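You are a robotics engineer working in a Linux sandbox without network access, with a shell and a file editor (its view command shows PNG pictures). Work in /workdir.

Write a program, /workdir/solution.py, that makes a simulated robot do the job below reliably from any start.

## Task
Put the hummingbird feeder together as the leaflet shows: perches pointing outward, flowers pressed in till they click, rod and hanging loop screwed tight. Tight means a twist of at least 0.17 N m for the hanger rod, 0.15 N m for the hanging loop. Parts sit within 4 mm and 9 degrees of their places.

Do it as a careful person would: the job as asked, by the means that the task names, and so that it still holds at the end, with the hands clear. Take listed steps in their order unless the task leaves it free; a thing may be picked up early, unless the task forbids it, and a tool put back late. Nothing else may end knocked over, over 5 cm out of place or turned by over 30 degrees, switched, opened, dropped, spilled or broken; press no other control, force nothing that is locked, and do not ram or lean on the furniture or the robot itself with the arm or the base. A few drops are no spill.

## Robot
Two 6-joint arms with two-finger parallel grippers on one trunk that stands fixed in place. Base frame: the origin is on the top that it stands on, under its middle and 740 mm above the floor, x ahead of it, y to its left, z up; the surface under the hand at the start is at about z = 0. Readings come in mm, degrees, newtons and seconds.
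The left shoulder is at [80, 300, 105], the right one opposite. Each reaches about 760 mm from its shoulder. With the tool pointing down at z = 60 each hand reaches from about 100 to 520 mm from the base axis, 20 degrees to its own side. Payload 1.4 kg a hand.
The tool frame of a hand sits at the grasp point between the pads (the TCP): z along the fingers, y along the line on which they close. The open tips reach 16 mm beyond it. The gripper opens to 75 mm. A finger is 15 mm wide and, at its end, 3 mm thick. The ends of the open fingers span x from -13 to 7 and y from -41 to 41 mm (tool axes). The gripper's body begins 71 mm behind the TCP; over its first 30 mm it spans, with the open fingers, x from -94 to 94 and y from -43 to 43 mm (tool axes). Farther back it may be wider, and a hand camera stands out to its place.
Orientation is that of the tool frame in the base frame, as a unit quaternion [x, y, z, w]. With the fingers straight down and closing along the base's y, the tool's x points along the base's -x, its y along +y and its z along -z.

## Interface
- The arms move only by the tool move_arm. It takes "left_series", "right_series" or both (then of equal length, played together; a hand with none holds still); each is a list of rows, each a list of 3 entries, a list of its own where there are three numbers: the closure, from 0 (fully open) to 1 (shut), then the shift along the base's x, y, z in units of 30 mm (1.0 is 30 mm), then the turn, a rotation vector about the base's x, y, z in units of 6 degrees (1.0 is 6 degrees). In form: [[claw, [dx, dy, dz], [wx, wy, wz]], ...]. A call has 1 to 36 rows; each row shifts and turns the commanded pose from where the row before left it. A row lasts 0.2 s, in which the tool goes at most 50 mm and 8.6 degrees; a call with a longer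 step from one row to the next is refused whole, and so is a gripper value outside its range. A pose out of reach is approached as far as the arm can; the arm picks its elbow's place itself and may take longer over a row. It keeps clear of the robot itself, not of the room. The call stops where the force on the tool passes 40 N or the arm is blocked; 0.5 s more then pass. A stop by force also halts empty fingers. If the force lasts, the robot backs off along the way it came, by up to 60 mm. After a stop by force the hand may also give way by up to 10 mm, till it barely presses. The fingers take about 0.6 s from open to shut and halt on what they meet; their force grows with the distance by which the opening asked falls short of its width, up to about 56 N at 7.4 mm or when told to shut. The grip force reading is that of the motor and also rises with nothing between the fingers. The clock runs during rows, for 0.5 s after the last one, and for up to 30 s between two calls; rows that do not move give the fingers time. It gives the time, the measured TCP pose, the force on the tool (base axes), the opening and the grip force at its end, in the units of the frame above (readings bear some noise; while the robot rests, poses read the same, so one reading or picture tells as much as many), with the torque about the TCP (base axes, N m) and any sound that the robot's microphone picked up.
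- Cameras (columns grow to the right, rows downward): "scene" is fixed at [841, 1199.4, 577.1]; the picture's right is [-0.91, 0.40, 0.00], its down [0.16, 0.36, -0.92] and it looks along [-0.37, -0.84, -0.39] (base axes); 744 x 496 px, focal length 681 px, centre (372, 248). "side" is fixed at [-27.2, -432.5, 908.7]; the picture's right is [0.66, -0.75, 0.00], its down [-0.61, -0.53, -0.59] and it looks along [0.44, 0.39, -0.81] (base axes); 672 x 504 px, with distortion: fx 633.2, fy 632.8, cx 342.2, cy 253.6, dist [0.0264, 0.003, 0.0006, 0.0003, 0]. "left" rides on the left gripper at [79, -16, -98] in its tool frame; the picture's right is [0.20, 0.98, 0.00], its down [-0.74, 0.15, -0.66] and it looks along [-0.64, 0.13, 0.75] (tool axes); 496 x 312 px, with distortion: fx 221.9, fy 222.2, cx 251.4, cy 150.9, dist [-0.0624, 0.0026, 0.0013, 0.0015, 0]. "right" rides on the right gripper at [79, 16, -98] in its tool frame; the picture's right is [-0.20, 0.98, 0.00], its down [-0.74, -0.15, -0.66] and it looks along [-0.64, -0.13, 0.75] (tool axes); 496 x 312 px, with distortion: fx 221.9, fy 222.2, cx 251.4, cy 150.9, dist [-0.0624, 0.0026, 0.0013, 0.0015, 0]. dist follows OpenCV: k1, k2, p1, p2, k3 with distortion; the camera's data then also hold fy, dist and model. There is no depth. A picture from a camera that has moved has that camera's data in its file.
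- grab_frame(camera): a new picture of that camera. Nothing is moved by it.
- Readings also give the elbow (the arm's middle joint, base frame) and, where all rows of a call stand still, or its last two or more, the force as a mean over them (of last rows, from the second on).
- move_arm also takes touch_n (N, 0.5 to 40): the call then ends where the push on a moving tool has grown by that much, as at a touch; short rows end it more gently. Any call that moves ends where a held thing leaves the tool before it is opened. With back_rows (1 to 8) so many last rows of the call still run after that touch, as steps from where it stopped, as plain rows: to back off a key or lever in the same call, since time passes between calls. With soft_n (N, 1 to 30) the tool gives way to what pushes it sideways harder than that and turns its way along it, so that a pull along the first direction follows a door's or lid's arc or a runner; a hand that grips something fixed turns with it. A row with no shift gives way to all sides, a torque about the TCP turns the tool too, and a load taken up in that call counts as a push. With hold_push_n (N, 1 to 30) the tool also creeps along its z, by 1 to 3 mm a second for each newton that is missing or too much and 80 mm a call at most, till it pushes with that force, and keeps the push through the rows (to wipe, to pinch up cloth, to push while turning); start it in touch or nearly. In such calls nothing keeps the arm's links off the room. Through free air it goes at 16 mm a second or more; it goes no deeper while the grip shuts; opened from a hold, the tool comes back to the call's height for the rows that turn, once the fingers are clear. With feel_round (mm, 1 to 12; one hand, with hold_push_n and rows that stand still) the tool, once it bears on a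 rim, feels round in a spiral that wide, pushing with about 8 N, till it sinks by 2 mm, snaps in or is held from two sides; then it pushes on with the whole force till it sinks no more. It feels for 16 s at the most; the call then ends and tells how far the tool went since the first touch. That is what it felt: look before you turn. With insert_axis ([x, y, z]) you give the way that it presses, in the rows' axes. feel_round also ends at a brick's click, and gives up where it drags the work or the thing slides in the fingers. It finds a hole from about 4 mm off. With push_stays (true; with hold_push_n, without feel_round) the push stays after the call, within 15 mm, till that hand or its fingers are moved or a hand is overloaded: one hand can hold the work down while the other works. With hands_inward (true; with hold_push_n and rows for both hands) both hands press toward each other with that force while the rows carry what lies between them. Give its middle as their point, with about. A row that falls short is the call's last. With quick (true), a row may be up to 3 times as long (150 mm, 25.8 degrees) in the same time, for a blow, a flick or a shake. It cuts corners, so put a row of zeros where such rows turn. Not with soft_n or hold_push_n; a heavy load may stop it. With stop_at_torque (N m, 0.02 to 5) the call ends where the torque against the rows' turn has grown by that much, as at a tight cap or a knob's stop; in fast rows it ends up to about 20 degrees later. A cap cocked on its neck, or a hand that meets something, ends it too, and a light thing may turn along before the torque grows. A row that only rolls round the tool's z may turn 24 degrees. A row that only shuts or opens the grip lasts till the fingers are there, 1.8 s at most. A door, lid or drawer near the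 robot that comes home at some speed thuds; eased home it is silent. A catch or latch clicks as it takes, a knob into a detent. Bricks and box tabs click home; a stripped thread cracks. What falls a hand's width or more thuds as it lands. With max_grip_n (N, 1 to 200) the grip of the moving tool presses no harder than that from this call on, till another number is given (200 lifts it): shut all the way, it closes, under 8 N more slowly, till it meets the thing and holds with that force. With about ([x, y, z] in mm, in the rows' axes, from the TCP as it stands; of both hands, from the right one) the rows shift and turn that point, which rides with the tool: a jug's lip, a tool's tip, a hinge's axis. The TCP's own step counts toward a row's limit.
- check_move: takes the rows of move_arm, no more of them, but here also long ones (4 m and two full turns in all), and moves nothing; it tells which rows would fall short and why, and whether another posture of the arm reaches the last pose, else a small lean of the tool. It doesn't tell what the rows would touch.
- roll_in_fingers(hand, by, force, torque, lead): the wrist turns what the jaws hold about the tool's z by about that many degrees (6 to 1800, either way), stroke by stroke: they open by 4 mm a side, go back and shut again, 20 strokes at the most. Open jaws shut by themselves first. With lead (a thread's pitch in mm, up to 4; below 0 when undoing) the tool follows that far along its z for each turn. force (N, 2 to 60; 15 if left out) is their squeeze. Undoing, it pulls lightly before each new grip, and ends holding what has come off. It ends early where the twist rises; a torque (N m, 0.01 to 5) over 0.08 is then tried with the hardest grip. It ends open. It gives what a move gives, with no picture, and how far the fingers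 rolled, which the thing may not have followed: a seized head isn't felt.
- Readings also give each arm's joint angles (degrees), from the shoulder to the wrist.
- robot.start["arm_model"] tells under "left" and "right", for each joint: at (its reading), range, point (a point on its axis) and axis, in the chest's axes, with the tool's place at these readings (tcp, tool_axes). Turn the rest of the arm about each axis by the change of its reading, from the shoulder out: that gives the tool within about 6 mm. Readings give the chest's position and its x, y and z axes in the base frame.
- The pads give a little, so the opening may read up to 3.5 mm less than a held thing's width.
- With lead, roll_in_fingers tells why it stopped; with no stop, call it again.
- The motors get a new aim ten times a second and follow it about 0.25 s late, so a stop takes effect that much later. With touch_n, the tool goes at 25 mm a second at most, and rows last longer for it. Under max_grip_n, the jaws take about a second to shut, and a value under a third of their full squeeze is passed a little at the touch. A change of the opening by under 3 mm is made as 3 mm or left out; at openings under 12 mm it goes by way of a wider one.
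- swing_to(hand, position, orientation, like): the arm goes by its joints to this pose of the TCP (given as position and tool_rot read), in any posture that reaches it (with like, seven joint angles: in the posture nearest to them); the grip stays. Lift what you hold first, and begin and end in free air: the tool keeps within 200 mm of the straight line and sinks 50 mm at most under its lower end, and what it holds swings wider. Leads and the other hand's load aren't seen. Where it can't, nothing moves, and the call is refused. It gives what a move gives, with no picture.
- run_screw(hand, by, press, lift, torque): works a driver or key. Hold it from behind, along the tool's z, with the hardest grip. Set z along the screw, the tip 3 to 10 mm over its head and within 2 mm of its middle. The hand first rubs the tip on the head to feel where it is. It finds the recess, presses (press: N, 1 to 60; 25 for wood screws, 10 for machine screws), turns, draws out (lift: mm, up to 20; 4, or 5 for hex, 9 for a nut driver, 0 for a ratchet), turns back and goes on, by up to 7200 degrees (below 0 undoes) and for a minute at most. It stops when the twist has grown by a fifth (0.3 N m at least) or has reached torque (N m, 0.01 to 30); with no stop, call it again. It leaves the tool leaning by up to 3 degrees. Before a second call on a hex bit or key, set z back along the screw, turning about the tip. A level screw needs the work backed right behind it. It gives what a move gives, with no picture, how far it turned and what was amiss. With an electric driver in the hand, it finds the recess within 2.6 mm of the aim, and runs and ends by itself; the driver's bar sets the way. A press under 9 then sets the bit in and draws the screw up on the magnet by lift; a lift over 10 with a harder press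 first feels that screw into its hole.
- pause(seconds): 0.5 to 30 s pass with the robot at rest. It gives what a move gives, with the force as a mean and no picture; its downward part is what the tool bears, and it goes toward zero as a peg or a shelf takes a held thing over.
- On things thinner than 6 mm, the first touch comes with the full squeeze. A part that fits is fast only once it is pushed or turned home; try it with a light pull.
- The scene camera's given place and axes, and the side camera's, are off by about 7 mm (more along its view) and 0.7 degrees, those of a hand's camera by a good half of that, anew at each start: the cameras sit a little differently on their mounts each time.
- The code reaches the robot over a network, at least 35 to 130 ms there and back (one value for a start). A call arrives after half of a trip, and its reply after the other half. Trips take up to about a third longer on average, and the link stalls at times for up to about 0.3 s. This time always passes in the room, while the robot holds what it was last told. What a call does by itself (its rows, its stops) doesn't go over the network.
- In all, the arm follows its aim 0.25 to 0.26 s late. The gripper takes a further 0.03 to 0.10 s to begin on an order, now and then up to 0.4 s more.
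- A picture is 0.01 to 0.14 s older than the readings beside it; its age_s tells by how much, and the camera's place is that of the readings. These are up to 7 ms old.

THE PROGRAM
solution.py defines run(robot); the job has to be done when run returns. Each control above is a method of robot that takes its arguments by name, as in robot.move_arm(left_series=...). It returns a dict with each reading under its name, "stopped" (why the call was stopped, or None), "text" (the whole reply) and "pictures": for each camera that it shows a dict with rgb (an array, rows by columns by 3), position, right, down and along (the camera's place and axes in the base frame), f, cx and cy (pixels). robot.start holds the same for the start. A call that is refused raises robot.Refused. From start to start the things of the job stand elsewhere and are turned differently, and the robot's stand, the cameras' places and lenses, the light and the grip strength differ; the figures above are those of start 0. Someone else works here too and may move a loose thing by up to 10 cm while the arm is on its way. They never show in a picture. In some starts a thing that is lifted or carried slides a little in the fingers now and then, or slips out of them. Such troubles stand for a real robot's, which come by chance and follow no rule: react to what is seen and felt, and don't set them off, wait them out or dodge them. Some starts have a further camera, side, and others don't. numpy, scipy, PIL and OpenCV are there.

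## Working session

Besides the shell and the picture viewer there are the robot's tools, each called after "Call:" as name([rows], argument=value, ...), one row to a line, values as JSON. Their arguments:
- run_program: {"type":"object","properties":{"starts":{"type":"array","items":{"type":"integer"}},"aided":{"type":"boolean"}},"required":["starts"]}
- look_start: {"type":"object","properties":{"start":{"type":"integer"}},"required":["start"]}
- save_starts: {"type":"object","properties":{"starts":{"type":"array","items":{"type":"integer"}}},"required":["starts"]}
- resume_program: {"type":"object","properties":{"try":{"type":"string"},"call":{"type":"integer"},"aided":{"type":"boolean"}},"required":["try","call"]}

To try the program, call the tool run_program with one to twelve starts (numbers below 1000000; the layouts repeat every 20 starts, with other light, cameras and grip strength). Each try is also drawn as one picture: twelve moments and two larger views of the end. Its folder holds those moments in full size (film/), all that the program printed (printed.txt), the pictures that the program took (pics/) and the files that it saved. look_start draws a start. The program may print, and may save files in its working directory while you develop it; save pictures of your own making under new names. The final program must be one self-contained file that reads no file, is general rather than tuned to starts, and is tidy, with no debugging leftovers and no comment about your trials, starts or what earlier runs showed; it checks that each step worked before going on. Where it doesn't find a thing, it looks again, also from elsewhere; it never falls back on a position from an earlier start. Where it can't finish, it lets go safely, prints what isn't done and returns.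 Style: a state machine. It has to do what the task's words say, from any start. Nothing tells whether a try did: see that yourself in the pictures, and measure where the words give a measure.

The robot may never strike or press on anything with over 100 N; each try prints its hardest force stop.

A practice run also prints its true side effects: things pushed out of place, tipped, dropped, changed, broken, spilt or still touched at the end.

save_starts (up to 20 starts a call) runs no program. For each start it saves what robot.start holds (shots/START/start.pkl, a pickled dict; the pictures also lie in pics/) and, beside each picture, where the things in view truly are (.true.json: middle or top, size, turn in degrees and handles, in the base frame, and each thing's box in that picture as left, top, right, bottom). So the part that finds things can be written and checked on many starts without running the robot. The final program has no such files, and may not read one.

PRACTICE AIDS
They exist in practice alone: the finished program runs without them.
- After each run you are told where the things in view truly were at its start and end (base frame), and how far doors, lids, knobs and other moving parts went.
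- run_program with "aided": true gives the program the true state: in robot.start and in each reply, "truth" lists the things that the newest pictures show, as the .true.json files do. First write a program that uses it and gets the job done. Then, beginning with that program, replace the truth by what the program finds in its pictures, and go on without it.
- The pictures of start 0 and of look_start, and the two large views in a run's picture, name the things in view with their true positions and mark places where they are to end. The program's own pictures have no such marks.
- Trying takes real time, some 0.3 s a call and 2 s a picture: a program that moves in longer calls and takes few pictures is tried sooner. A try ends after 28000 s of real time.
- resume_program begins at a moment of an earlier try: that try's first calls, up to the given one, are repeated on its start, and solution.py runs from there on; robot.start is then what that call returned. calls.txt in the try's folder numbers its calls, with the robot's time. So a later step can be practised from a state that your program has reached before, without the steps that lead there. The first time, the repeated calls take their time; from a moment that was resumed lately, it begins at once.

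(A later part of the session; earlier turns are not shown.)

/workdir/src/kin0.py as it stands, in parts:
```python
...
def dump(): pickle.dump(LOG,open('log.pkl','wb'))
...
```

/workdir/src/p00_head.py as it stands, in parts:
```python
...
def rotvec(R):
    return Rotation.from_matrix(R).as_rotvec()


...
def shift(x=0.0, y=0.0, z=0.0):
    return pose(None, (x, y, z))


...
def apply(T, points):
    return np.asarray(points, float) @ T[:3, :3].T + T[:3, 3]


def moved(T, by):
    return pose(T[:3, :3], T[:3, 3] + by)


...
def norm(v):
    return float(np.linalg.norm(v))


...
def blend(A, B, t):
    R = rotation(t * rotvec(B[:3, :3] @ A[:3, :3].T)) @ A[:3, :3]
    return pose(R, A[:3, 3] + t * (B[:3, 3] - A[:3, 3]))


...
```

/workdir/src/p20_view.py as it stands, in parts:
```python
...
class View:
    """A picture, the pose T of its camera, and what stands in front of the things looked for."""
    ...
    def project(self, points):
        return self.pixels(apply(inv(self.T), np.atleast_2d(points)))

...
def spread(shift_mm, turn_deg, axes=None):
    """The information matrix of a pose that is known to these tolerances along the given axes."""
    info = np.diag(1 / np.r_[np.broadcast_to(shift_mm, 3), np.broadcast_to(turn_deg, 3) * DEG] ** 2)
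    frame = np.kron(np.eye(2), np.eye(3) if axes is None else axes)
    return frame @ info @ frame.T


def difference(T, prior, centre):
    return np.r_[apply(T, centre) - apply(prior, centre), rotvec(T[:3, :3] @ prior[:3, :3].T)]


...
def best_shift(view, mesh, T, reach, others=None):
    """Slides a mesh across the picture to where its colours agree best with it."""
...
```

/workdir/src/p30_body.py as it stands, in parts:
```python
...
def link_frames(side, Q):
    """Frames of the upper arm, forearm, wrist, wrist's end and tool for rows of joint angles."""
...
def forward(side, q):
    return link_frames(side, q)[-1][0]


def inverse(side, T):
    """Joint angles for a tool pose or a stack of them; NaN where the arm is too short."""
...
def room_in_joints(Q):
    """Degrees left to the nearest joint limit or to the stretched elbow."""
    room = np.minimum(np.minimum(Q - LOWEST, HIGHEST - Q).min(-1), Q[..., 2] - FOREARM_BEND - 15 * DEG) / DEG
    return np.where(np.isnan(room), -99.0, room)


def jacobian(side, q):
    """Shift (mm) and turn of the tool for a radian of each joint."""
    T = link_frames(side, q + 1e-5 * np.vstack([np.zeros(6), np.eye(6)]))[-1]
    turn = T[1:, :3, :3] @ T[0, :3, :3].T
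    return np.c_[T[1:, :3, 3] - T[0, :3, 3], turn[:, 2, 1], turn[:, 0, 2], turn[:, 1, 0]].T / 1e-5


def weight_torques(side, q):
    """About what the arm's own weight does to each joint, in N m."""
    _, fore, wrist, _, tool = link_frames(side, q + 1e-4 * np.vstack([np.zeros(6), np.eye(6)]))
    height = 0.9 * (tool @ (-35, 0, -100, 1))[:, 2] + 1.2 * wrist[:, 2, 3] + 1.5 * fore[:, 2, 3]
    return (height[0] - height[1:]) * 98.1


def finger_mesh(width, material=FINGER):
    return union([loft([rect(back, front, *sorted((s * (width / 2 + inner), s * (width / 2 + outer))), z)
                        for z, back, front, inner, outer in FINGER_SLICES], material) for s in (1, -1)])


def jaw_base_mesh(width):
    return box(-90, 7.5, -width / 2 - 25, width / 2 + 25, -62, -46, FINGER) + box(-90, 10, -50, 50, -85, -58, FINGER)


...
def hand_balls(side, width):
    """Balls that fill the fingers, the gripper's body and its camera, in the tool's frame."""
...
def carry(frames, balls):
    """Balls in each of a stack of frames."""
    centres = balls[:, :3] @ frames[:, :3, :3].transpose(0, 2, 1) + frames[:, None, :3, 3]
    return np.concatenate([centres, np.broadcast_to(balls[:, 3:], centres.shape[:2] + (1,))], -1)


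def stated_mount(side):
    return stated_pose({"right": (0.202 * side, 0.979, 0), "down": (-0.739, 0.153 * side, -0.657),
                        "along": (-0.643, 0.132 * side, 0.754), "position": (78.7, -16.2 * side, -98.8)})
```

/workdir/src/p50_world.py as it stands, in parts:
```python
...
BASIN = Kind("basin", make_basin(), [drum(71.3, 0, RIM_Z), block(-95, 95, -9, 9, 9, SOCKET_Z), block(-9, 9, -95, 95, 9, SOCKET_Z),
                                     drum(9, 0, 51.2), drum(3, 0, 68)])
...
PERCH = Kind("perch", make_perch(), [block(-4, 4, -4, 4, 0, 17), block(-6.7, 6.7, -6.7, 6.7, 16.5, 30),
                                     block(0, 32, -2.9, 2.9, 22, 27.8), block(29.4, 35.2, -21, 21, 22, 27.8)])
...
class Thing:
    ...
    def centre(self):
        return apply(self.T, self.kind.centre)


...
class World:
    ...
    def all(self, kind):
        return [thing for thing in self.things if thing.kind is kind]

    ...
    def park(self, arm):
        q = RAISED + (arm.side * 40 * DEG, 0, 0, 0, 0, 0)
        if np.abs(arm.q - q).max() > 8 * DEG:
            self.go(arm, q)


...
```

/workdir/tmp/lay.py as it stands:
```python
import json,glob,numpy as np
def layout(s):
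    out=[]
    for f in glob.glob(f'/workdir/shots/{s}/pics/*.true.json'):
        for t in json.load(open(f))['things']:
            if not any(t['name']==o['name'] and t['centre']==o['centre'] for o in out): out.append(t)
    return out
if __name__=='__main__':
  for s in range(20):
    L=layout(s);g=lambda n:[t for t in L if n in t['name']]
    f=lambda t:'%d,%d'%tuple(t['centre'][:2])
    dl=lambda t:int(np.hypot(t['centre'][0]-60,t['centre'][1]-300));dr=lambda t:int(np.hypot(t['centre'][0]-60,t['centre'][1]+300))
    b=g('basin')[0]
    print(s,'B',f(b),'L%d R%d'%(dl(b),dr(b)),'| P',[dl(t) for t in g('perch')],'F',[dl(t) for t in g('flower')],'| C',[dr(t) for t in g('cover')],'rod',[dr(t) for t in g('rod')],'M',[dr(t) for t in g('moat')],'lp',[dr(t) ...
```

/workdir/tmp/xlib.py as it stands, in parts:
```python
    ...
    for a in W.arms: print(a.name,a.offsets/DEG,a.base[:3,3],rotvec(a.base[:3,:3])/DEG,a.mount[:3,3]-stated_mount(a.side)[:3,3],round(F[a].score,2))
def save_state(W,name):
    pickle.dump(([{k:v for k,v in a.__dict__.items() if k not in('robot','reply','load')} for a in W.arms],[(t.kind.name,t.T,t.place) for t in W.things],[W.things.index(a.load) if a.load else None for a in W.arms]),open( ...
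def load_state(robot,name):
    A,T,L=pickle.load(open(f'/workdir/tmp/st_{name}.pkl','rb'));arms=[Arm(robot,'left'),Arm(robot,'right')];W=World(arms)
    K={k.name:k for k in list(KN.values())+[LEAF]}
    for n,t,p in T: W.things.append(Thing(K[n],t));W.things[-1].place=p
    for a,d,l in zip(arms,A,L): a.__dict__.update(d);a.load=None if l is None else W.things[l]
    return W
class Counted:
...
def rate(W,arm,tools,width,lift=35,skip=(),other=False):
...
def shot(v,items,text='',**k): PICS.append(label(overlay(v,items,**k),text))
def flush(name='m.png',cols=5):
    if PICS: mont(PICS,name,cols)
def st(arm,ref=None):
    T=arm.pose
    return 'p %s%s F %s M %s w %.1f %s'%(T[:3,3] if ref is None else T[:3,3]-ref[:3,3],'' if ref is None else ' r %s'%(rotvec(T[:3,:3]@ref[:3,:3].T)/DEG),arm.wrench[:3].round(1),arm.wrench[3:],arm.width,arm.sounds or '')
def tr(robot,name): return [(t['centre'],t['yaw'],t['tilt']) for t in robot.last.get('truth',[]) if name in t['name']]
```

```bash
cd /workdir; cat > src/p40_arm.py <<'EOF'
# ---------------------------------------------------------------- moving an arm
STIFFNESS = np.array([80, 80, 80, 10, 10, 10.0])                 # N m for a radian
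FRICTION = np.array([0.29, 0.32, 0.32, 0.52, 0.58, 0.48]) * DEG  # how far an unloaded joint trails its aim
DRAG = 0.115 / STIFFNESS                                         # and how much farther for a N m of load
GIVE = np.array([0.04, 0.04, 0.05, 0.33, 0.7, 0.4]) * DEG        # unread bending for a N m
PLAY = np.array([0.1, 0.05, 0.01, 0.01, 0.03, 0.05]) * DEG       # unread slack in the gears
FREE = np.zeros(6)


class Trouble(Exception):
    """A step did not work out; the state machine decides what to try next."""


class Lag:
    """How far each joint comes to rest behind its aim, learnt as the arm moves."""

    def __init__(self):
        self.weights = np.tile([1.0, 0.0, 0.0], (6, 1))
        self.doubt = np.tile(np.diag([0.15, 0.4, 0.12 * DEG]) ** 2, (6, 1, 1))

    @staticmethod
    def terms(load, direction):
        return np.stack([direction * (FRICTION + DRAG * np.abs(load)), DRAG * load, np.ones_like(load)], -1)

    def expect(self, load, direction):
        return (self.terms(load, direction) * self.weights).sum(-1)

    def learn(self, joints, load, direction, lag):
        misses = np.clip(lag - self.expect(load, direction), -0.5 * DEG, 0.5 * DEG)
        for k in np.flatnonzero(joints):
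            terms = self.terms(load, direction)[k]
            gain = self.doubt[k] @ terms / (terms @ self.doubt[k] @ terms + (0.18 * DEG) ** 2)
            self.weights[k] += gain * misses[k]
            self.doubt[k] += np.diag([0.01, 0.02, 0.015 * DEG]) ** 2 - np.outer(gain, terms @ self.doubt[k])


class Arm:
    """One arm. Poses are true ones: the readings are corrected by what calibration has found."""

    def __init__(self, robot, name):
        self.robot, self.name, self.side = robot, name, SIDES[name]
        self.base, self.offsets, self.mount = np.eye(4), np.zeros(6), stated_mount(self.side)
        self.lag, self.direction = Lag(), np.zeros(6)
        self.push = FREE               # force and torque that the tool is told to exert
        self.closure, self.squeeze = 0.0, 200
        self.load = self.hold = None   # the thing in the fingers, and its pose in the tool's frame
        self.sounds = []
        self.take(robot.start)
        self.aim = self.read.copy()

    def take(self, reply):
        self.reply, key = reply, self.name + "_"
        self.read = inverse(self.side, pose(Rotation.from_quat(reply[key + "tool_rot"]).as_matrix(), reply[key + "position"]))
        self.felt = np.r_[reply.get(key + "mean force", reply[key + "wrist_force"]), reply[key + "ft_torque"]]
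        self.width = reply[key + "grip_width"]
        self.sounds += [str(v) for k, v in reply.items() if "sound" in k]

    def torques(self, q, wrench):
        return jacobian(self.side, q).T @ (wrench * [1e-3, 1e-3, 1e-3, 1, 1, 1]) if wrench.any() else np.zeros(6)

    @property
    def bent(self):
        """The joint angles as read, with the bending and slack that the motors don't see."""
        load = weight_torques(self.side, self.read) - self.torques(self.read, self.push)
        return self.read + GIVE * load - PLAY * self.direction

    @property
    def q(self):
        return self.bent + self.offsets

    @property
    def pose(self):
        return self.tools(self.q)[0]

    def tools(self, Q):
        return self.base @ link_frames(self.side, Q)[-1]

    def reach(self, tools):
        return inverse(self.side, inv(self.base) @ tools)

    def body(self, Q, tool_balls):
        """Balls that fill the whole arm, for each of some postures."""
        return np.concatenate([carry(self.base @ F, balls) for F, balls in zip(link_frames(self.side, Q), LINK_BALLS + [tool_balls])], 1)

    def balls(self, width=None):
        balls = hand_balls(self.side, self.width if width is None else width)
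        return balls if self.load is None else np.vstack([balls, carry(self.hold[None], self.load.kind.balls)[0]])

    def resync(self):
        """Gives the arm an absolute aim where it stands, in free air."""
        T = forward(self.side, self.read)
        self.aim = self.read.copy()
        self.take(self.robot.swing_to(hand=self.name, position=T[:3, 3].tolist(),
                                      orientation=Rotation.from_matrix(T[:3, :3]).as_quat().tolist()))

    def rows(self, aims):
        rows, before = [], forward(self.side, self.aim)
        for T in link_frames(self.side, aims)[-1]:
            step, turn = (T[:3, 3] - before[:3, 3]) / 30, rotvec(T[:3, :3] @ before[:3, :3].T) / (6 * DEG)
            parts = int(max(norm(step) / 1.6, norm(turn) / 1.4)) + 1
            rows += [[self.closure, (step / parts).tolist(), (turn / parts).tolist()]] * parts
            before = T
        return rows

    def send(self, aims, still=2):
        """Plays joint aims, one a row; raises Trouble if the robot did not go through with them."""
        aims = np.clip(aims, LOWEST + 0.3 * DEG, HIGHEST - 0.3 * DEG)
        rows = self.rows(aims) + [[self.closure, [0, 0, 0], [0, 0, 0]]] * still
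        for first in range(0, len(rows), 36):
            reply = self.robot.move_arm(**{self.name + "_series": rows[first:first + 36]}, max_grip_n=self.squeeze)
            self.take(reply)
            short = [k for k in reply if "out of reach" in k]
            if reply["stopped"] or short:
                self.aim = self.read.copy()
                raise Trouble(f"the {self.name} arm was stopped: {reply['stopped'] or short[0]}")
        self.aim = aims[-1].copy()

    def follow(self, path, push=None, still=2, free=True):
        """Goes through true joint angles, each joint led by its lag, while what the tool exerts goes over to push."""
        push = self.push if push is None else push
        at, run, aims = self.q, np.zeros(6), []
        for q, share in zip(path, np.linspace(0, 1, len(path) + 1)[1:]):
            effort = self.torques(q, self.push + share * (push - self.push))
            load = weight_torques(self.side, q) - effort
            step = np.where(np.abs(q - at) > 0.06 * DEG, q - at, 0)
            run = np.where(step * run < 0, step, run + step)
            at, self.direction = at + step, np.where(run, np.sign(run), self.direction)
            aims.append(q - self.offsets - GIVE * load + PLAY * self.direction + effort / STIFFNESS
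                        + self.lag.expect(load, np.clip(run / (0.15 * DEG), -1, 1)))
        self.push = push
        self.send(np.array(aims), still)
        if free and still >= 2 and not push.any():
            self.lag.learn(np.abs(run) > 0.7 * DEG, load, self.direction, self.aim - self.read)

    def straight(self, A, B, step=8.0, turn=3.0):
        """Joint angles along the straight way between two poses."""
        count = int(max(np.array(gap(A, B)) / (step, turn))) + 1
        path = self.reach(np.array([blend(A, B, (k + 1) / count) for k in range(count)]))
        if room_in_joints(path).min() < -4:
            raise Trouble(f"the {self.name} arm cannot go straight there")
        return path

    def line(self, T, step=8.0, **how):
        self.follow(self.straight(self.pose, T, step), **how)

    def travel(self, corners):
        """Goes by the joints through corner postures, easing in and out of each leg."""
        path, at = [], self.q
        for q in corners:
            tools = self.tools(np.linspace(at, q, 9))
            length = np.sum([gap(A, B) for A, B in zip(tools, tools[1:])], 0)
            count = int(max(length / (32, 6.2))) + 2
            t = np.arange(1, count + 1) / count
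            path += list(at + (t - 0.5 * np.sin(2 * np.pi * t) / (2 * np.pi))[:, None] * (q - at))
            at = q
        self.follow(np.array(path))

    def grip(self, width, squeeze=200):
        self.closure, self.squeeze = float(np.clip(1 - width / WIDEST, 0, 1)), squeeze
        self.send(self.aim[None], 2)

    def picture(self):
        """A view through the hand's camera, with the fingers as what blocks it."""
        view = View(self.robot.grab_frame(camera=self.name)["pictures"][self.name], self.pose @ self.mount,
                    (finger_mesh(self.width) + jaw_base_mesh(self.width)).at(inv(self.mount)))
        view.arm, view.bent, view.opening = self, self.bent, self.width
        return view
EOF
sed -i '/arm.touching = False/d' src/p50_world.py
python3 - <<'EOF'
import re
s=open('/workdir/tmp/xlib.py').read()
s=s.replace("arm.wrench[:3].round(1),arm.wrench[3:]","arm.felt[:3].round(1),arm.felt[3:]")
s=s.replace("def save_state(W,name):\n    pickle.dump(([{k:v for","def save_state(W,name):\n    pickle.dump(([{k:(v.__dict__ if k=='lag' else v) for")
s=s.replace("a.__dict__.update(d);","lag=d.pop('lag',{});a.__dict__.update(d);a.lag.__dict__.update(lag);")
open('/workdir/tmp/xlib.py','w').write(s)
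EOF
cat > solution.py <<'EOF'
import sys;sys.path.insert(0,'/workdir/tmp')
from xlib import *
def run(robot):
    robot=Counted(robot)
    W=load_state(robot,'p1');L,R=W.arms;B=W.all(BASIN)[0];P=L.load
    place=pose(rz(-np.pi/2))@shift(SOCKET_R,0,SOCKET_Z-16.5)
    def look(tag,up=False):
        v=L.picture();fb=fit([v],BASIN.mesh,B.T,spread(4,1),reach=8,others=PERCH.mesh.at(L.pose@L.hold),most=400)
        f=fit([v],PERCH.mesh,L.pose@L.hold,spread(1,2),reach=4,others=BASIN.mesh.at(fb.T));shot(v,[(PERCH.mesh,f.T),(BASIN.mesh,fb.T)],'%s %.2f %.2f'%(tag,f.score,fb.score),half=50,centre=v.project((B.T@place)[:3,3]+[0,0,20])[0])
        if up: L.hold=inv(L.pose)@f.T;B.T=fb.T
        rel=inv(fb.T@place)@f.T
        print(tag,'rel',rel[:3,3],rotvec(rel[:3,:3])/DEG,'rd',(inv(B.T@place)@L.pose@L.hold)[:3,3],'F',L.felt[:3].round(1),tr(robot,'perch')[-1],L.sounds);return rel
    look('h',True);corr=np.zeros(3)
    rng=np.random.default_rng(0);E=[]
    for k in range(14):
        goal=B.T@place@shift(*rng.normal(0,1.5,2),0)
        L.line(moved(goal,[0,0,30])@inv(L.hold),8,still=0)
        L.line(moved(goal,[0,0,20])@inv(L.hold),2.0)
        E.append((inv(goal)@L.pose@L.hold)[:3,3]-[0,0,20])
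    print(np.array(E).T,np.mean(E,0),np.std(E,0));print(L.lag.weights.T*[[1],[1],[57]])
    corr=np.array([-.8,0,0])
    for k in range(10):
        goal=B.T@place@shift(*corr)
        L.line(moved(goal,[0,0,25])@inv(L.hold),8,still=0)
        L.line(moved(goal,[0,0,13])@inv(L.hold),2.0,free=False)
        rel=look(k)
        if rel[2,3]<15.3: break
        corr[:2]-=(rel[:2,3]-[(rel[2,3]-16.5)*.8,0])/(k+2)
    print('calls',robot.n);save_state(W,'p2')
    for z in (8,3,0,-3,-6):
        T=moved(goal,[0,0,z])@inv(L.hold);L.line(T,2.5,free=False);look('z%d'%z)
    L.grip(30);L.send(L.aim[None],3);print(tr(robot,'perch')[-1],L.sounds)
    L.load=None;L.line(moved(L.pose,[0,0,40]))
    v=L.picture();f=fit([v],PERCH.mesh,B.T@place,spread(2,2),reach=4,others=BASIN.mesh.at(B.T));shot(v,[(PERCH.mesh,f.T)]);print((inv(B.T@place)@f.T)[:3,3],tr(robot,'perch')[-1])
    flush()
EOF
```

```text
(no output)
```

Call:
resume_program(try="012_start6", call=54, aided=true)

```text
start 6: the program ran to its end; ended at 216 s after 49 calls; force stops 0; side effects: none; picture: runs/017_start6/film.png
truly, at the start (base frame, mm): feeder basin middle [300.0, -100.0, 34.0], turned -179.0 degrees; feeder cover middle [298.0, -327.0, 10.0], turned 166.0 degrees; bird perch middle [161.0, 143.0, 6.0], turned -176.0 degrees; bird perch middle [290.0, 375.0, 6.0], turned 138.0 degrees; bird perch middle [488.0, 157.0, 6.0], turned 40.0 degrees; bird perch middle [286.0, 261.0, 6.0], turned 100.0 degrees; ant moat middle [502.0, -250.0, 10.0], turned 60.0 degrees; feeding flower middle [485.0, 4.0, 11.0], turned 46.0 degrees; feeding flower middle [401.0, 48.0, 11.0], turned -66.0 degrees; feeding flower middle [497.0, 304.0, 11.0], turned -63.0 degrees; feeding flower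 middle [310.0, 87.0, 11.0], turned -53.0 degrees; hanger rod middle [470.0, -310.0, 66.0], turned -90.0 degrees; hanging loop middle [546.0, -397.0, 8.0], turned -120.0 degrees; leaflet middle [658.0, 2.0, 133.0], turned -89.0 degrees
truly, at the end (base frame, mm): feeder basin middle [301.0, -100.0, 34.0], turned -179.0 degrees; feeder cover middle [298.0, -327.0, 10.0], turned 166.0 degrees; bird perch middle [161.0, 143.0, 6.0], turned -176.0 degrees; bird perch middle [290.0, 375.0, 6.0], turned 138.0 degrees; bird perch middle [488.0, 157.0, 6.0], turned 40.0 degrees; bird perch middle [299.0, 0.0, 24.0], turned 91.0 degrees; ant moat middle [502.0, -250.0, 10.0], turned 60.0 degrees; feeding flower middle [485.0, 4.0, 11.0], turned 46.0 degrees; feeding flower middle [401.0, 48.0, 11.0], turned -66.0 degrees; feeding flower middle [497.0, 304.0, 11.0], turned -63.0 degrees; feeding flower middle [310.0, 87.0, 11.0], turned -53.0 degrees; hanger rod middle [470.0, -310.0, 66.0], turned -90.0 degrees; hanging loop middle [546.0, -397.0, 8.0], turned -120.0 degrees; leaflet middle [658.0, 2.0, 133.0], turned -89.0 degrees
h rel [-0.13 -2.55 26.24] [ 0.33 -0.25 -0.75] rd [-0.13 -2.55 26.24] F [-0.2 -0.4  0.7] ([301.0, 0.0, 50.0], 90.0, 0) []
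[[ 0.85 -0.73  1.27  0.22 -0.2   0.04  0.62  0.15  0.28 -1.2  -0.35 -0.07  0.08 -0.16]
 [ 0.62  0.61  0.91  0.36  0.69  0.19 -0.24  0.34  0.99 -0.85 -0.19  0.01  1.24  0.29]
 [-0.03 -0.94 -0.71 -1.23 -2.65 -0.18 -1.93  0.3  -0.08  1.67  0.02 -1.63 -1.55  0.13]] [ 0.06  0.36 -0.63] [0.6  0.53 1.07]
[[ 1.    1.    1.05  1.13  1.    1.  ]
 [ 0.    0.    0.17  0.03  0.    0.  ]
 [ 0.    0.    0.06 -0.17  0.    0.  ]]
0 rel [ 1.82  0.74 16.95] [ 0.81 -0.11 -0.17] rd [ 0.99  0.73 18.16] F [ 2.4 -2.8  3.8] ([299.0, 2.0, 42.0], 91.0, 0) []
1 rel [-0.09 -0.01 10.95] [ 0.13 -0.01  0.57] rd [-0.92  0.19 11.7 ] F [-0.1  0.1  1.3] ([299.0, 0.0, 35.0], 91.0, 0) []
calls 35
z8 rel [ 0.34 -0.55  7.29] [-0.24 -0.37  0.72] rd [-1.01  0.02  8.  ] F [-0.3 -0.2  1.2] ([299.0, 0.0, 31.0], 91.0, 0) []
z3 rel [ 0.32 -0.46  1.83] [-0.18  0.08  0.52] rd [-1.07  0.35  1.99] F [-0.1 -0.1  4. ] ([299.0, 0.0, 25.0], 91.0, 0) []
z0 rel [ 0.19 -0.73  1.92] [-0.32  0.25  0.5 ] rd [-1.03  0.11  2.08] F [-0.7  0.5  3.7] ([299.0, 0.0, 25.0], 91.0, 0) []
z-3 rel [ 0.09 -0.58  1.89] [-0.32  0.3   0.46] rd [-1.21  0.41  2.  ] F [ 2.  -2.9  8.2] ([299.0, 0.0, 25.0], 91.0, 0) []
z-6 rel [ 0.07 -0.54  1.96] [-0.22  0.31  0.46] rd [-0.87 -0.14  1.69] F [ 0.9 -2.   9.3] ([299.0, 0.0, 25.0], 91.0, 0) []
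([299.0, 0.0, 24.0], 91.0, 3) []
[-0.67  0.06  2.41] ([299.0, 0.0, 24.0], 91.0, 3)
```

```bash
cd /workdir
cat >> tmp/xlib.py <<'EOF'
def near(W,kind,x,y): return min(W.all(kind),key=lambda t:np.hypot(t.centre[0]-x,t.centre[1]-y))
def choose(W,arm,thing,G,goal,w0,w1,skip=()):
    c0,_,_=rate(W,arm,G,w0);G1=goal@inv(thing.T)@G;c1,_,_=rate(W,arm,G1,w1,skip=skip)
    k=int(np.argmin(c0+c1));print('grasp',k,round(c0[k],1),round(c1[k],1),G[k][:3,2],G1[k][:3,2],G1[k][:3,0]);return inv(thing.T)@G[k]
def pick(W,arm,thing,rel,width,force,lift=40,prior=spread((10,10,1),(1,1,10))):
    arm.grip(width);W.go(arm,moved(thing.T@rel,[0,0,35]));m=thing.kind.mesh
    v=arm.picture();f=fit([v],m,best_shift(v,m,thing.T,14),prior,reach=8);shot(v,[(m,f.T)],'%.2f'%f.score)
    print('d',difference(f.T,thing.T,thing.kind.centre)*[1,1,1,57,57,57]);thing.T=f.T
    T=thing.T@rel;arm.line(T,5);arm.grip(0,force);arm.send(arm.aim[None],3);print('grip',st(arm,T),arm.reply[arm.name+'_grasp_force'])
    arm.load,arm.hold=thing,inv(arm.pose)@thing.T
    arm.line(moved(T,[0,0,lift]))
    v=arm.picture();f=fit([v],m,arm.pose@arm.hold,spread(2,3),reach=8);shot(v,[(m,f.T)],'%.2f'%f.score)
    print('hold',difference(inv(arm.pose)@f.T,arm.hold,thing.kind.centre)*[1,1,1,57,57,57],arm.felt[:3]);arm.hold=inv(arm.pose)@f.T
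def both(robot,arm,ref,place,tag,up=False,half=None,name=None,extra=None):
    m=arm.load.kind.mesh;v=arm.picture();o=m.at(arm.pose@arm.hold)
    fb=fit([v],ref.kind.mesh,ref.T,spread((4,4,2),(.5,.5,2)),reach=8,others=o if extra is None else o+extra,most=400)
    f=fit([v],m,arm.pose@arm.hold,spread(1,2),reach=4,others=ref.kind.mesh.at(fb.T))
    shot(v,[(m,f.T),(ref.kind.mesh,fb.T)],'%s %.2f %.2f'%(tag,f.score,fb.score),half=half,centre=None if half is None else v.project((ref.T@place)[:3,3]+[0,0,15])[0])
    if up: arm.hold=inv(arm.pose)@f.T;ref.T=fb.T
    rel=inv(fb.T@place)@f.T
    print(tag,'rel',rel[:3,3].round(1),(rotvec(rel[:3,:3])/DEG).round(1),'rd',(inv(ref.T@place)@arm.pose@arm.hold)[:3,3].round(1),'F',arm.felt[:3].round(1),[t for t in tr(robot,name or arm.load.kind.name) if np.hypot(*(t[0][:2]-f.T[:2,3]))<30],arm.sounds or '');return rel
def taps(robot,arm,ref,place,touch,half=None,n=8,extra=None):
    W_=None;corr=np.zeros(3)
    for k in range(n):
        goal=ref.T@place@shift(*corr)
        arm.line(moved(goal,[0,0,touch+9])@inv(arm.hold),8,still=0)
        arm.line(moved(goal,[0,0,touch-4])@inv(arm.hold),2.0,free=False)
        rel=both(robot,arm,ref,place,k,half=half,extra=extra)
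        if rel[2,3]<touch-1.8: break
        corr[:2]-=rel[:2,3]/(k+2)
    return goal
def rounds(centre,depth,leans=(0,10,20,30),axis=UP):
    out=[]
    for a in range(0,360,15):
        for l in leans:
            for s in ((1,-1) if l else (1,)): out.append(pose(rz(a*DEG)@ry(s*l*DEG)@DOWNWARD,centre)@shift(1+(9-depth)*.4,0,-depth))
    return np.array(out)
EOF
cat > solution.py <<'EOF'
import sys;sys.path.insert(0,'/workdir/tmp')
from xlib import *
def run(robot):
    robot=Counted(robot)
    W=load_state(robot,'p2');L,R=W.arms;B=W.all(BASIN)[0];P=L.load
    P.place=pose(rz(-np.pi/2))@shift(SOCKET_R,0,SOCKET_Z-16.5);P.T=B.T@P.place
    L.line(moved(P.T,[0,0,-1])@inv(L.hold),2.5,free=False);L.grip(30);L.load=None;L.line(moved(L.pose,[0,0,40]));W.park(L)
    C=W.all(COVER)[0]
    place=min([Q@shift(z=RIM_Z) for Q in QUARTERS],key=lambda p:gap(B.T@p,C.T)[1])
    rel=choose(W,R,C,rounds(apply(C.T,(0,0,14)),9,(0,)),B.T@place,55,45)
    pick(W,R,C,rel,55,30)
    W.go(R,moved(B.T@place,[0,0,42])@inv(R.hold));both(robot,R,B,place,'h',True)
    R.line(moved(B.T@place,[0,0,24])@inv(R.hold),4);both(robot,R,B,place,'h',True)
    goal=taps(robot,R,B,place,16.7)
    for z in (8,3,0,-3,-6):
        R.line(moved(goal,[0,0,z])@inv(R.hold),2.5,free=False);both(robot,R,B,place,'z%d'%z)
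    R.line(moved(goal,[0,0,0])@inv(R.hold),2.5,free=False)
    R.grip(55);C.T=B.T@place;C.place=place;R.load=None;R.line(moved(R.pose,[0,0,50]))
    v=R.picture();f=fit([v],COVER.mesh,C.T,spread(2,2),reach=4);shot(v,[(COVER.mesh,f.T)]);print((inv(C.T)@f.T)[:3,3],tr(robot,'cover'));C.T=f.T
    W.park(R);print('calls',robot.n);save_state(W,'c1')
    flush()
EOF
```

```text
(no output)
```

Call:
resume_program(try="017_start6", call=89, aided=true)

```text
start 6: the program ran to its end; ended at 259 s after 34 calls; force stops 0; side effects: none; picture: runs/018_start6/film.png
truly, at the start (base frame, mm): feeder basin middle [300.0, -100.0, 34.0], turned -179.0 degrees; feeder cover middle [298.0, -327.0, 10.0], turned 166.0 degrees; bird perch middle [161.0, 143.0, 6.0], turned -176.0 degrees; bird perch middle [290.0, 375.0, 6.0], turned 138.0 degrees; bird perch middle [488.0, 157.0, 6.0], turned 40.0 degrees; bird perch middle [286.0, 261.0, 6.0], turned 100.0 degrees; ant moat middle [502.0, -250.0, 10.0], turned 60.0 degrees; feeding flower middle [485.0, 4.0, 11.0], turned 46.0 degrees; feeding flower middle [401.0, 48.0, 11.0], turned -66.0 degrees; feeding flower middle [497.0, 304.0, 11.0], turned -63.0 degrees; feeding flower middle [310.0, 87.0, 11.0], turned -53.0 degrees; hanger rod middle [470.0, -310.0, 66.0], turned -90.0 degrees; hanging loop middle [546.0, -397.0, 8.0], turned -120.0 degrees; leaflet middle [658.0, 2.0, 133.0], turned -89.0 degrees
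truly, at the end (base frame, mm): feeder basin middle [300.0, -100.0, 34.0], turned -179.0 degrees; feeder cover middle [300.0, -101.0, 44.0], turned -179.0 degrees; bird perch middle [161.0, 143.0, 6.0], turned -176.0 degrees; bird perch middle [290.0, 375.0, 6.0], turned 138.0 degrees; bird perch middle [488.0, 157.0, 6.0], turned 40.0 degrees; bird perch middle [299.0, 0.0, 24.0], turned 91.0 degrees; ant moat middle [502.0, -250.0, 10.0], turned 60.0 degrees; feeding flower middle [485.0, 4.0, 11.0], turned 46.0 degrees; feeding flower middle [401.0, 48.0, 11.0], turned -66.0 degrees; feeding flower middle [497.0, 304.0, 11.0], turned -63.0 degrees; feeding flower middle [310.0, 87.0, 11.0], turned -53.0 degrees; hanger rod middle [470.0, -310.0, 66.0], turned -90.0 degrees; hanging loop middle [546.0, -397.0, 8.0], turned -120.0 degrees
grasp 19 1.4 0.4 [ 0.  0. -1.] [ 0.  0. -1.] [-0.5   0.86 -0.  ]
d [ 0.13  1.15  1.39 -0.   -0.19 -0.02]
grip p [-0.33  0.09 -1.73] r [ 0.42  0.05 -0.27] F [0.7 0.2 2.4] M [-0.06  0.12  0.05] w 33.1  29.7
hold [-0.52 -0.28 -0.21 -0.1   0.13  0.04] [-0.02 -0.34 -1.99]
h rel [ 1.9  0.5 39.5] [ 0.  -0.3  0.5] rd [ 1.9  0.5 39.5] F [-0.1  0.2 -0. ] [([298.0, -102.0, 83.0], -178.0, 0)] 
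h rel [-0.1  0.6 23.4] [ 0.  -0.1  0.1] rd [-0.1  0.6 23.4] F [-0.2  0.   0.5] [([300.0, -102.0, 67.0], -179.0, 0)] 
0 rel [-0.5  0.6 12. ] [-0.2  0.5 -0.1] rd [-1.  -0.3 12.7] F [0.1 0.  0.6] [([301.0, -101.0, 56.0], -179.0, 1)] 
z8 rel [-0.1  0.2  7.7] [-0.4  0.4 -0. ] rd [-0.4 -1.   8.3] F [ 0.3 -0.   0.9] [([301.0, -101.0, 51.0], -179.0, 0)] 
z3 rel [-0.6  0.3  3.4] [-0.1  0.5 -0.1] rd [-0.9 -0.4  3.9] F [-0.1  0.1  0.7] [([301.0, -101.0, 47.0], -179.0, 1)] 
z0 rel [-0.5 -0.   1. ] [-0.2  0.4  0. ] rd [-0.7 -0.8  1.3] F [0.6 0.5 3.4] [([301.0, -101.0, 44.0], -179.0, 0)] 
z-3 rel [-0.5  0.2  0.9] [-0.1  0.3 -0. ] rd [-0.9 -0.6  1.2] F [1.  0.4 5.3] [([301.0, -101.0, 44.0], -179.0, 0)] 
z-6 rel [-0.2  0.2  0.5] [-0.2  0.2  0.1] rd [-0.8 -0.7  0.8] F [2.9 0.3 8.7] [([301.0, -101.0, 44.0], -179.0, 0)] 
[ 0.08 -0.52  0.78] [([300.0, -101.0, 44.0], -179.0, 0)]
calls 34
```

View /workdir/runs/018_start6/m.png

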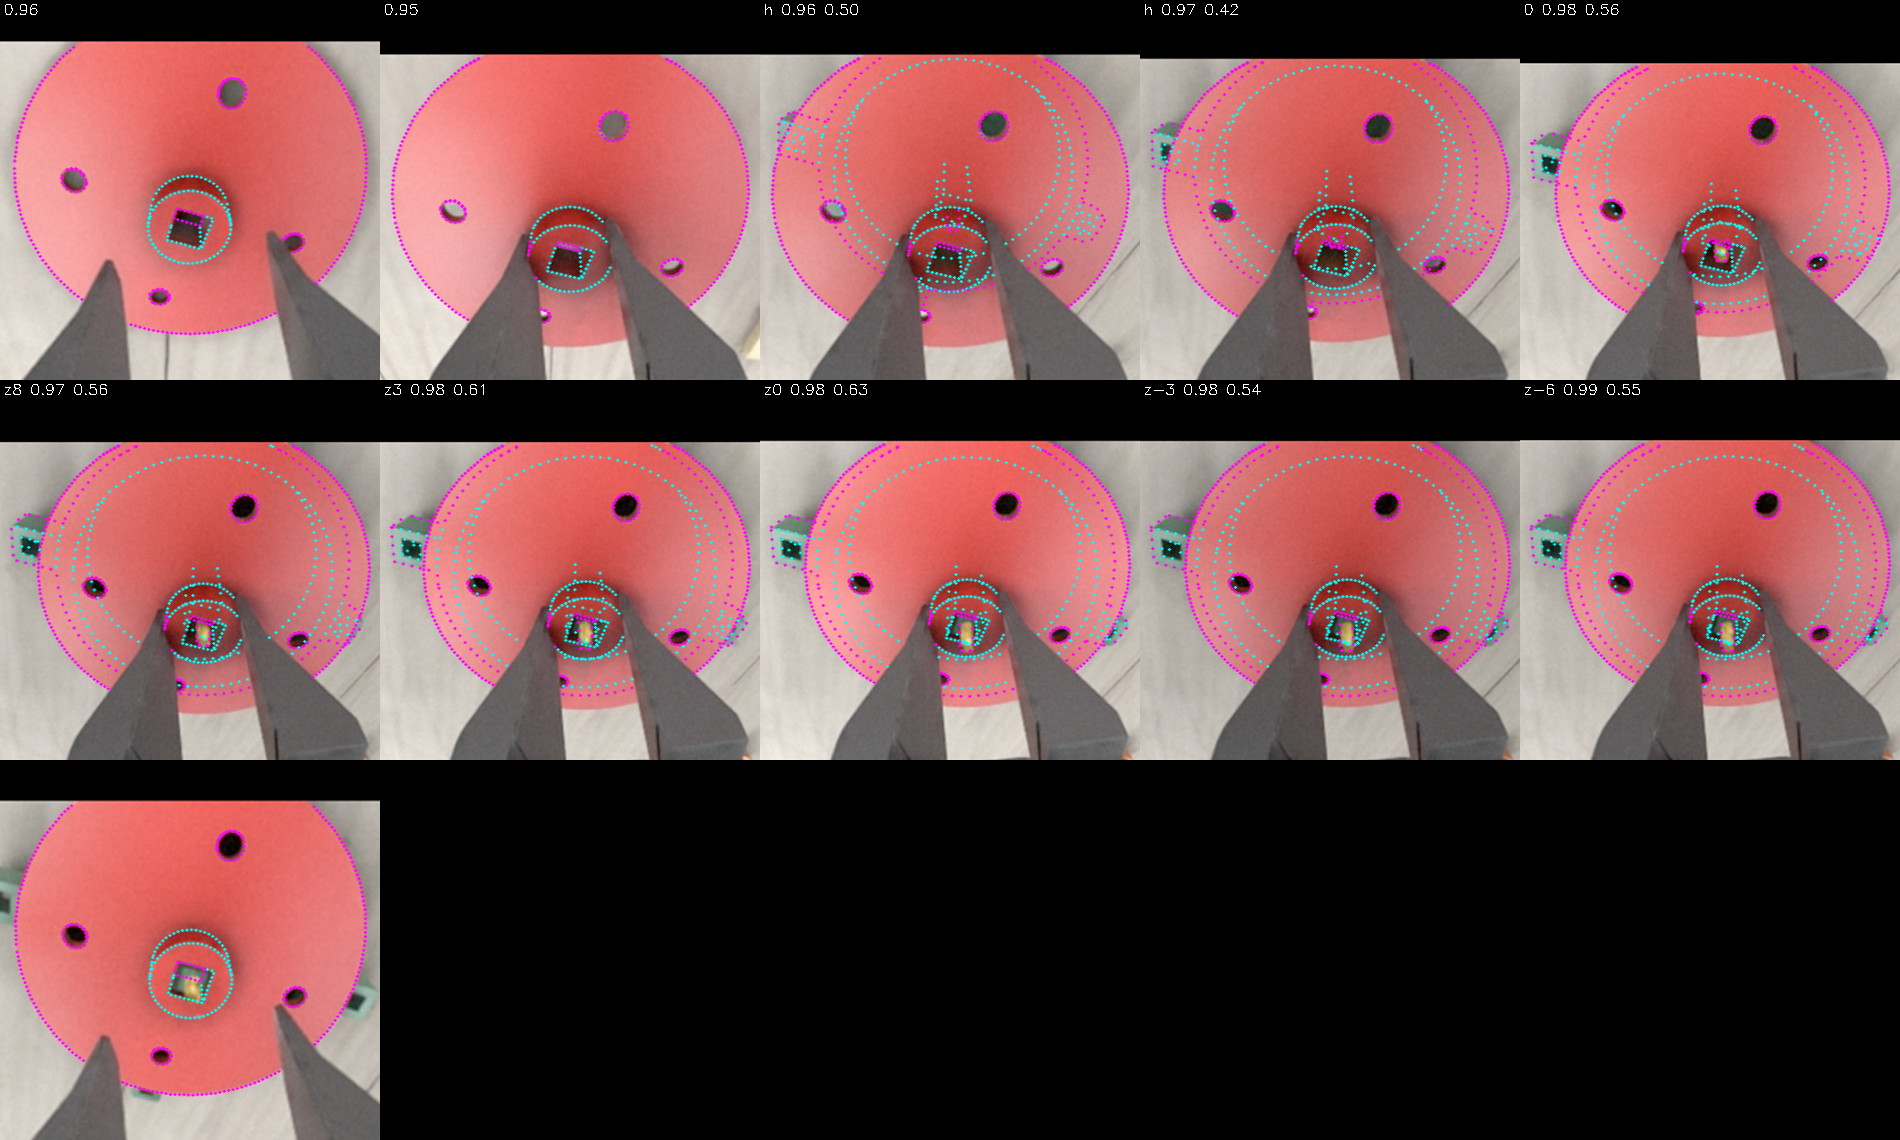

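```bash
cd /workdir
cat > solution.py <<'EOF'
import sys;sys.path.insert(0,'/workdir/tmp')
from xlib import *
def run(robot):
    robot=Counted(robot)
    W=load_state(robot,'c1');L,R=W.arms;B=W.all(BASIN)[0];C=W.all(COVER)[0]
    F=near(W,FLOWER,310,87)
    place=min([Q@shift(PORT_R,0,5.6-11.4) for Q in QUARTERS],key=lambda p:-(C.T@p)[1,3])
    place=place@pose((C.T@place)[:3,:3].T@rz(-.3)@F.T[:3,:3])
    G=np.array([F.T@pose(rz(k*36*DEG)@DOWNWARD,(0,0,12.5+14.5))@shift(1.) for k in range(10)])
    rel=choose(W,L,F,G,C.T@place,48,40,skip=(C,))
    pick(W,L,F,rel,48,30)
    W.go(L,moved(C.T@place,[0,0,24])@inv(L.hold));both(robot,L,C,place,'h',True,50,'flower')
    goal=taps(robot,L,C,place,11.4,50)
    print('calls',robot.n);save_state(W,'f1')
    for z in (4,0,-2):
        L.line(moved(goal,[0,0,z])@inv(L.hold),2.5,free=False);both(robot,L,C,place,'z%d'%z,half=50)
    for n in (5,10,15,20,25,30,35):
        L.line(moved(goal,[0,0,-1])@inv(L.hold),.7,push=np.r_[0,0,-n,0,0,0.]);both(robot,L,C,place,'n%d'%n,half=50)
        if L.sounds: print([k for k in L.reply if 'sound' in k],L.reply['text'][-300:]);break
    L.line(moved(goal,[0,0,0])@inv(L.hold),.7,push=FREE,free=False);both(robot,L,C,place,'off',half=50)
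    L.line(moved(goal,[0,0,1])@inv(L.hold),.7,push=np.r_[0,0,2,0,0,0.]);both(robot,L,C,place,'pull',half=50)
    L.line(moved(goal,[0,0,0])@inv(L.hold),.7,push=FREE,free=False)
    L.grip(48);F.T=C.T@place;F.place=inv(B.T)@F.T;L.load=None;L.line(moved(L.pose,[0,0,50]))
    v=L.picture();f=fit([v],FLOWER.mesh,F.T,spread(2,2),reach=4);shot(v,[(FLOWER.mesh,f.T)]);print((inv(F.T)@f.T)[:3,3],tr(robot,'flower'))
    W.park(L);print('calls',robot.n);save_state(W,'f2')
    flush()
EOF
```

```text
(no output)
```

Call:
resume_program(try="018_start6", call=123, aided=true)

```text
start 6: the program crashed; ended at 346 s after 53 calls; force stops 0; side effects: hb flower3 is still touched; picture: runs/019_start6/film.png
truly, at the start (base frame, mm): feeder basin middle [300.0, -100.0, 34.0], turned -179.0 degrees; feeder cover middle [298.0, -327.0, 10.0], turned 166.0 degrees; bird perch middle [161.0, 143.0, 6.0], turned -176.0 degrees; bird perch middle [290.0, 375.0, 6.0], turned 138.0 degrees; bird perch middle [488.0, 157.0, 6.0], turned 40.0 degrees; bird perch middle [286.0, 261.0, 6.0], turned 100.0 degrees; ant moat middle [502.0, -250.0, 10.0], turned 60.0 degrees; feeding flower middle [485.0, 4.0, 11.0], turned 46.0 degrees; feeding flower middle [401.0, 48.0, 11.0], turned -66.0 degrees; feeding flower middle [497.0, 304.0, 11.0], turned -63.0 degrees; feeding flower middle [310.0, 87.0, 11.0], turned -53.0 degrees; hanger rod middle [470.0, -310.0, 66.0], turned -90.0 degrees; hanging loop middle [546.0, -397.0, 8.0], turned -120.0 degrees; leaflet middle [658.0, 2.0, 133.0], turned -89.0 degrees
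truly, at the end (base frame, mm): feeder basin middle [301.0, -100.0, 34.0], turned -179.0 degrees; feeder cover middle [300.0, -101.0, 44.0], turned -179.0 degrees; bird perch middle [161.0, 143.0, 6.0], turned -176.0 degrees; bird perch middle [290.0, 375.0, 6.0], turned 138.0 degrees; bird perch middle [488.0, 157.0, 6.0], turned 40.0 degrees; bird perch middle [299.0, 0.0, 24.0], turned 91.0 degrees; ant moat middle [502.0, -250.0, 10.0], turned 60.0 degrees; feeding flower middle [485.0, 4.0, 11.0], turned 46.0 degrees; feeding flower middle [401.0, 48.0, 11.0], turned -66.0 degrees; feeding flower middle [497.0, 304.0, 11.0], turned -63.0 degrees; feeding flower middle [303.0, -48.0, 51.0], turned -65.0 degrees; hanger rod middle [470.0, -310.0, 66.0], turned -90.0 degrees; hanging loop middle [546.0, -397.0, 8.0], turned -120.0 degrees; leaflet middle [658.0, 2.0, 133.0], turned -89.0 degrees
-0.3 -0.2 17.1] F [1.6 0.1 8.7] [([302.0, -46.0, 51.0], -70.0, 1)] 
5 rel [-0.9 -0.  18.3] [ 1.  -1.5  0.1] rd [-1.  -0.4 17. ] F [ 2.9 -1.2  9.9] [([301.0, -46.0, 51.0], -70.0, 2)] 
6 rel [ 0.4  0.9 17.8] [ 1.5 -1.7  0.2] rd [ 0.5  0.2 17. ] F [ 2.4 -1.3  9.9] [([302.0, -47.0, 51.0], -69.0, 2)] 
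7 rel [-0.   1.  17.6] [ 1.7 -1.6  0.7] rd [ 0.4 -0.4 17.1] F [0.9 0.2 8.8] [([302.0, -47.0, 51.0], -69.0, 2)] 
calls 34
z4 rel [-0.2  1.1 17.5] [ 2.1 -2.   0.9] rd [ 0.2 -0.2 16.8] F [ 1.3  0.  10. ] [([302.0, -47.0, 51.0], -69.0, 2)] 
z0 rel [ 0.1  1.1 17.7] [ 2.2 -2.8  0.4] rd [ 0.2 -0.5 16.7] F [ 1.3  0.1 11.3] [([302.0, -47.0, 51.0], -69.0, 3)] 
z-2 rel [ 0.1  0.9 17.8] [ 2.2 -3.1  0.3] rd [ 0.2 -0.4 16.7] F [ 1.4  0.5 12.8] [([302.0, -47.0, 51.0], -69.0, 3)] 
n5 rel [-0.1  1.1 17.4] [ 2.5 -3.1  0.9] rd [ 0.6 -0.4 16.8] F [-0.2  0.8 16.4] [([302.0, -47.0, 51.0], -69.0, 3)] 
n10 rel [-0.2  0.9 17.4] [ 2.4 -2.9  0.9] rd [ 0.9 -0.9 17.3] F [-1.1  1.8 21.3] [([302.0, -47.0, 51.0], -69.0, 3)] 
n15 rel [ 0.1  1.5 16.7] [ 1.  -0.9  3.4] rd [ 2.   0.1 13.6] F [-1.6  1.6 21.8] [([302.0, -48.0, 51.0], -65.0, 0)] 
n20 rel [0.7 1.2 8.3] [ 0.9 -1.  -0.8] rd [0.3 0.4 6.5] F [-1.2  1.  24.7] [([303.0, -48.0, 51.0], -65.0, 0)] 
n25 rel [0.7 1.2 8.3] [ 1.  -0.5 -2. ] rd [ 0.2 -0.5  3.1] F [-2.7  2.  26.9] [([303.0, -48.0, 51.0], -65.0, 1)] 
n30 rel [1.7 0.9 7.2] [ 1.8 -0.6 -1. ] rd [-0.3 -0.   3. ] F [-0.6  0.4 33.6] [([303.0, -48.0, 51.0], -65.0, 1)] 
Traceback (most recent call last):
  File "solution.py", line 18, in run
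    L.line(moved(goal,[0,0,-1])@inv(L.hold),.7,push=np.r_[0,0,-n,0,0,0.]);both(robot,L,C,place,'n%d'%n,half=50)
    ~~~~~~^^^^^^^^^^^^^^^^^^^^^^^^^^^^^^^^^^^^^^^^^^^^^^^^^^^^^^^^^^^^^^^
  File "/workdir/src/p40_arm.py", line 144, in line
    self.follow(self.straight(self.pose, T, step), **how)
    ~~~~~~~~~~~^^^^^^^^^^^^^^^^^^^^^^^^^^^^^^^^^^^^^^^^^^
  File "/workdir/src/p40_arm.py", line 131, in follow
    self.send(np.array(aims), still)
    ~~~~~~~~~^^^^^^^^^^^^^^^^^^^^^^^
  File "/workdir/src/p40_arm.py", line 115, in send
    raise Trouble(f"the {self.name} arm was stopped: {reply['stopped'] or short[0]}")
dev.Trouble: the left arm was stopped: stopped in row 5 (left hand): the arm was blocked; the commanded pose is now the measured one
```

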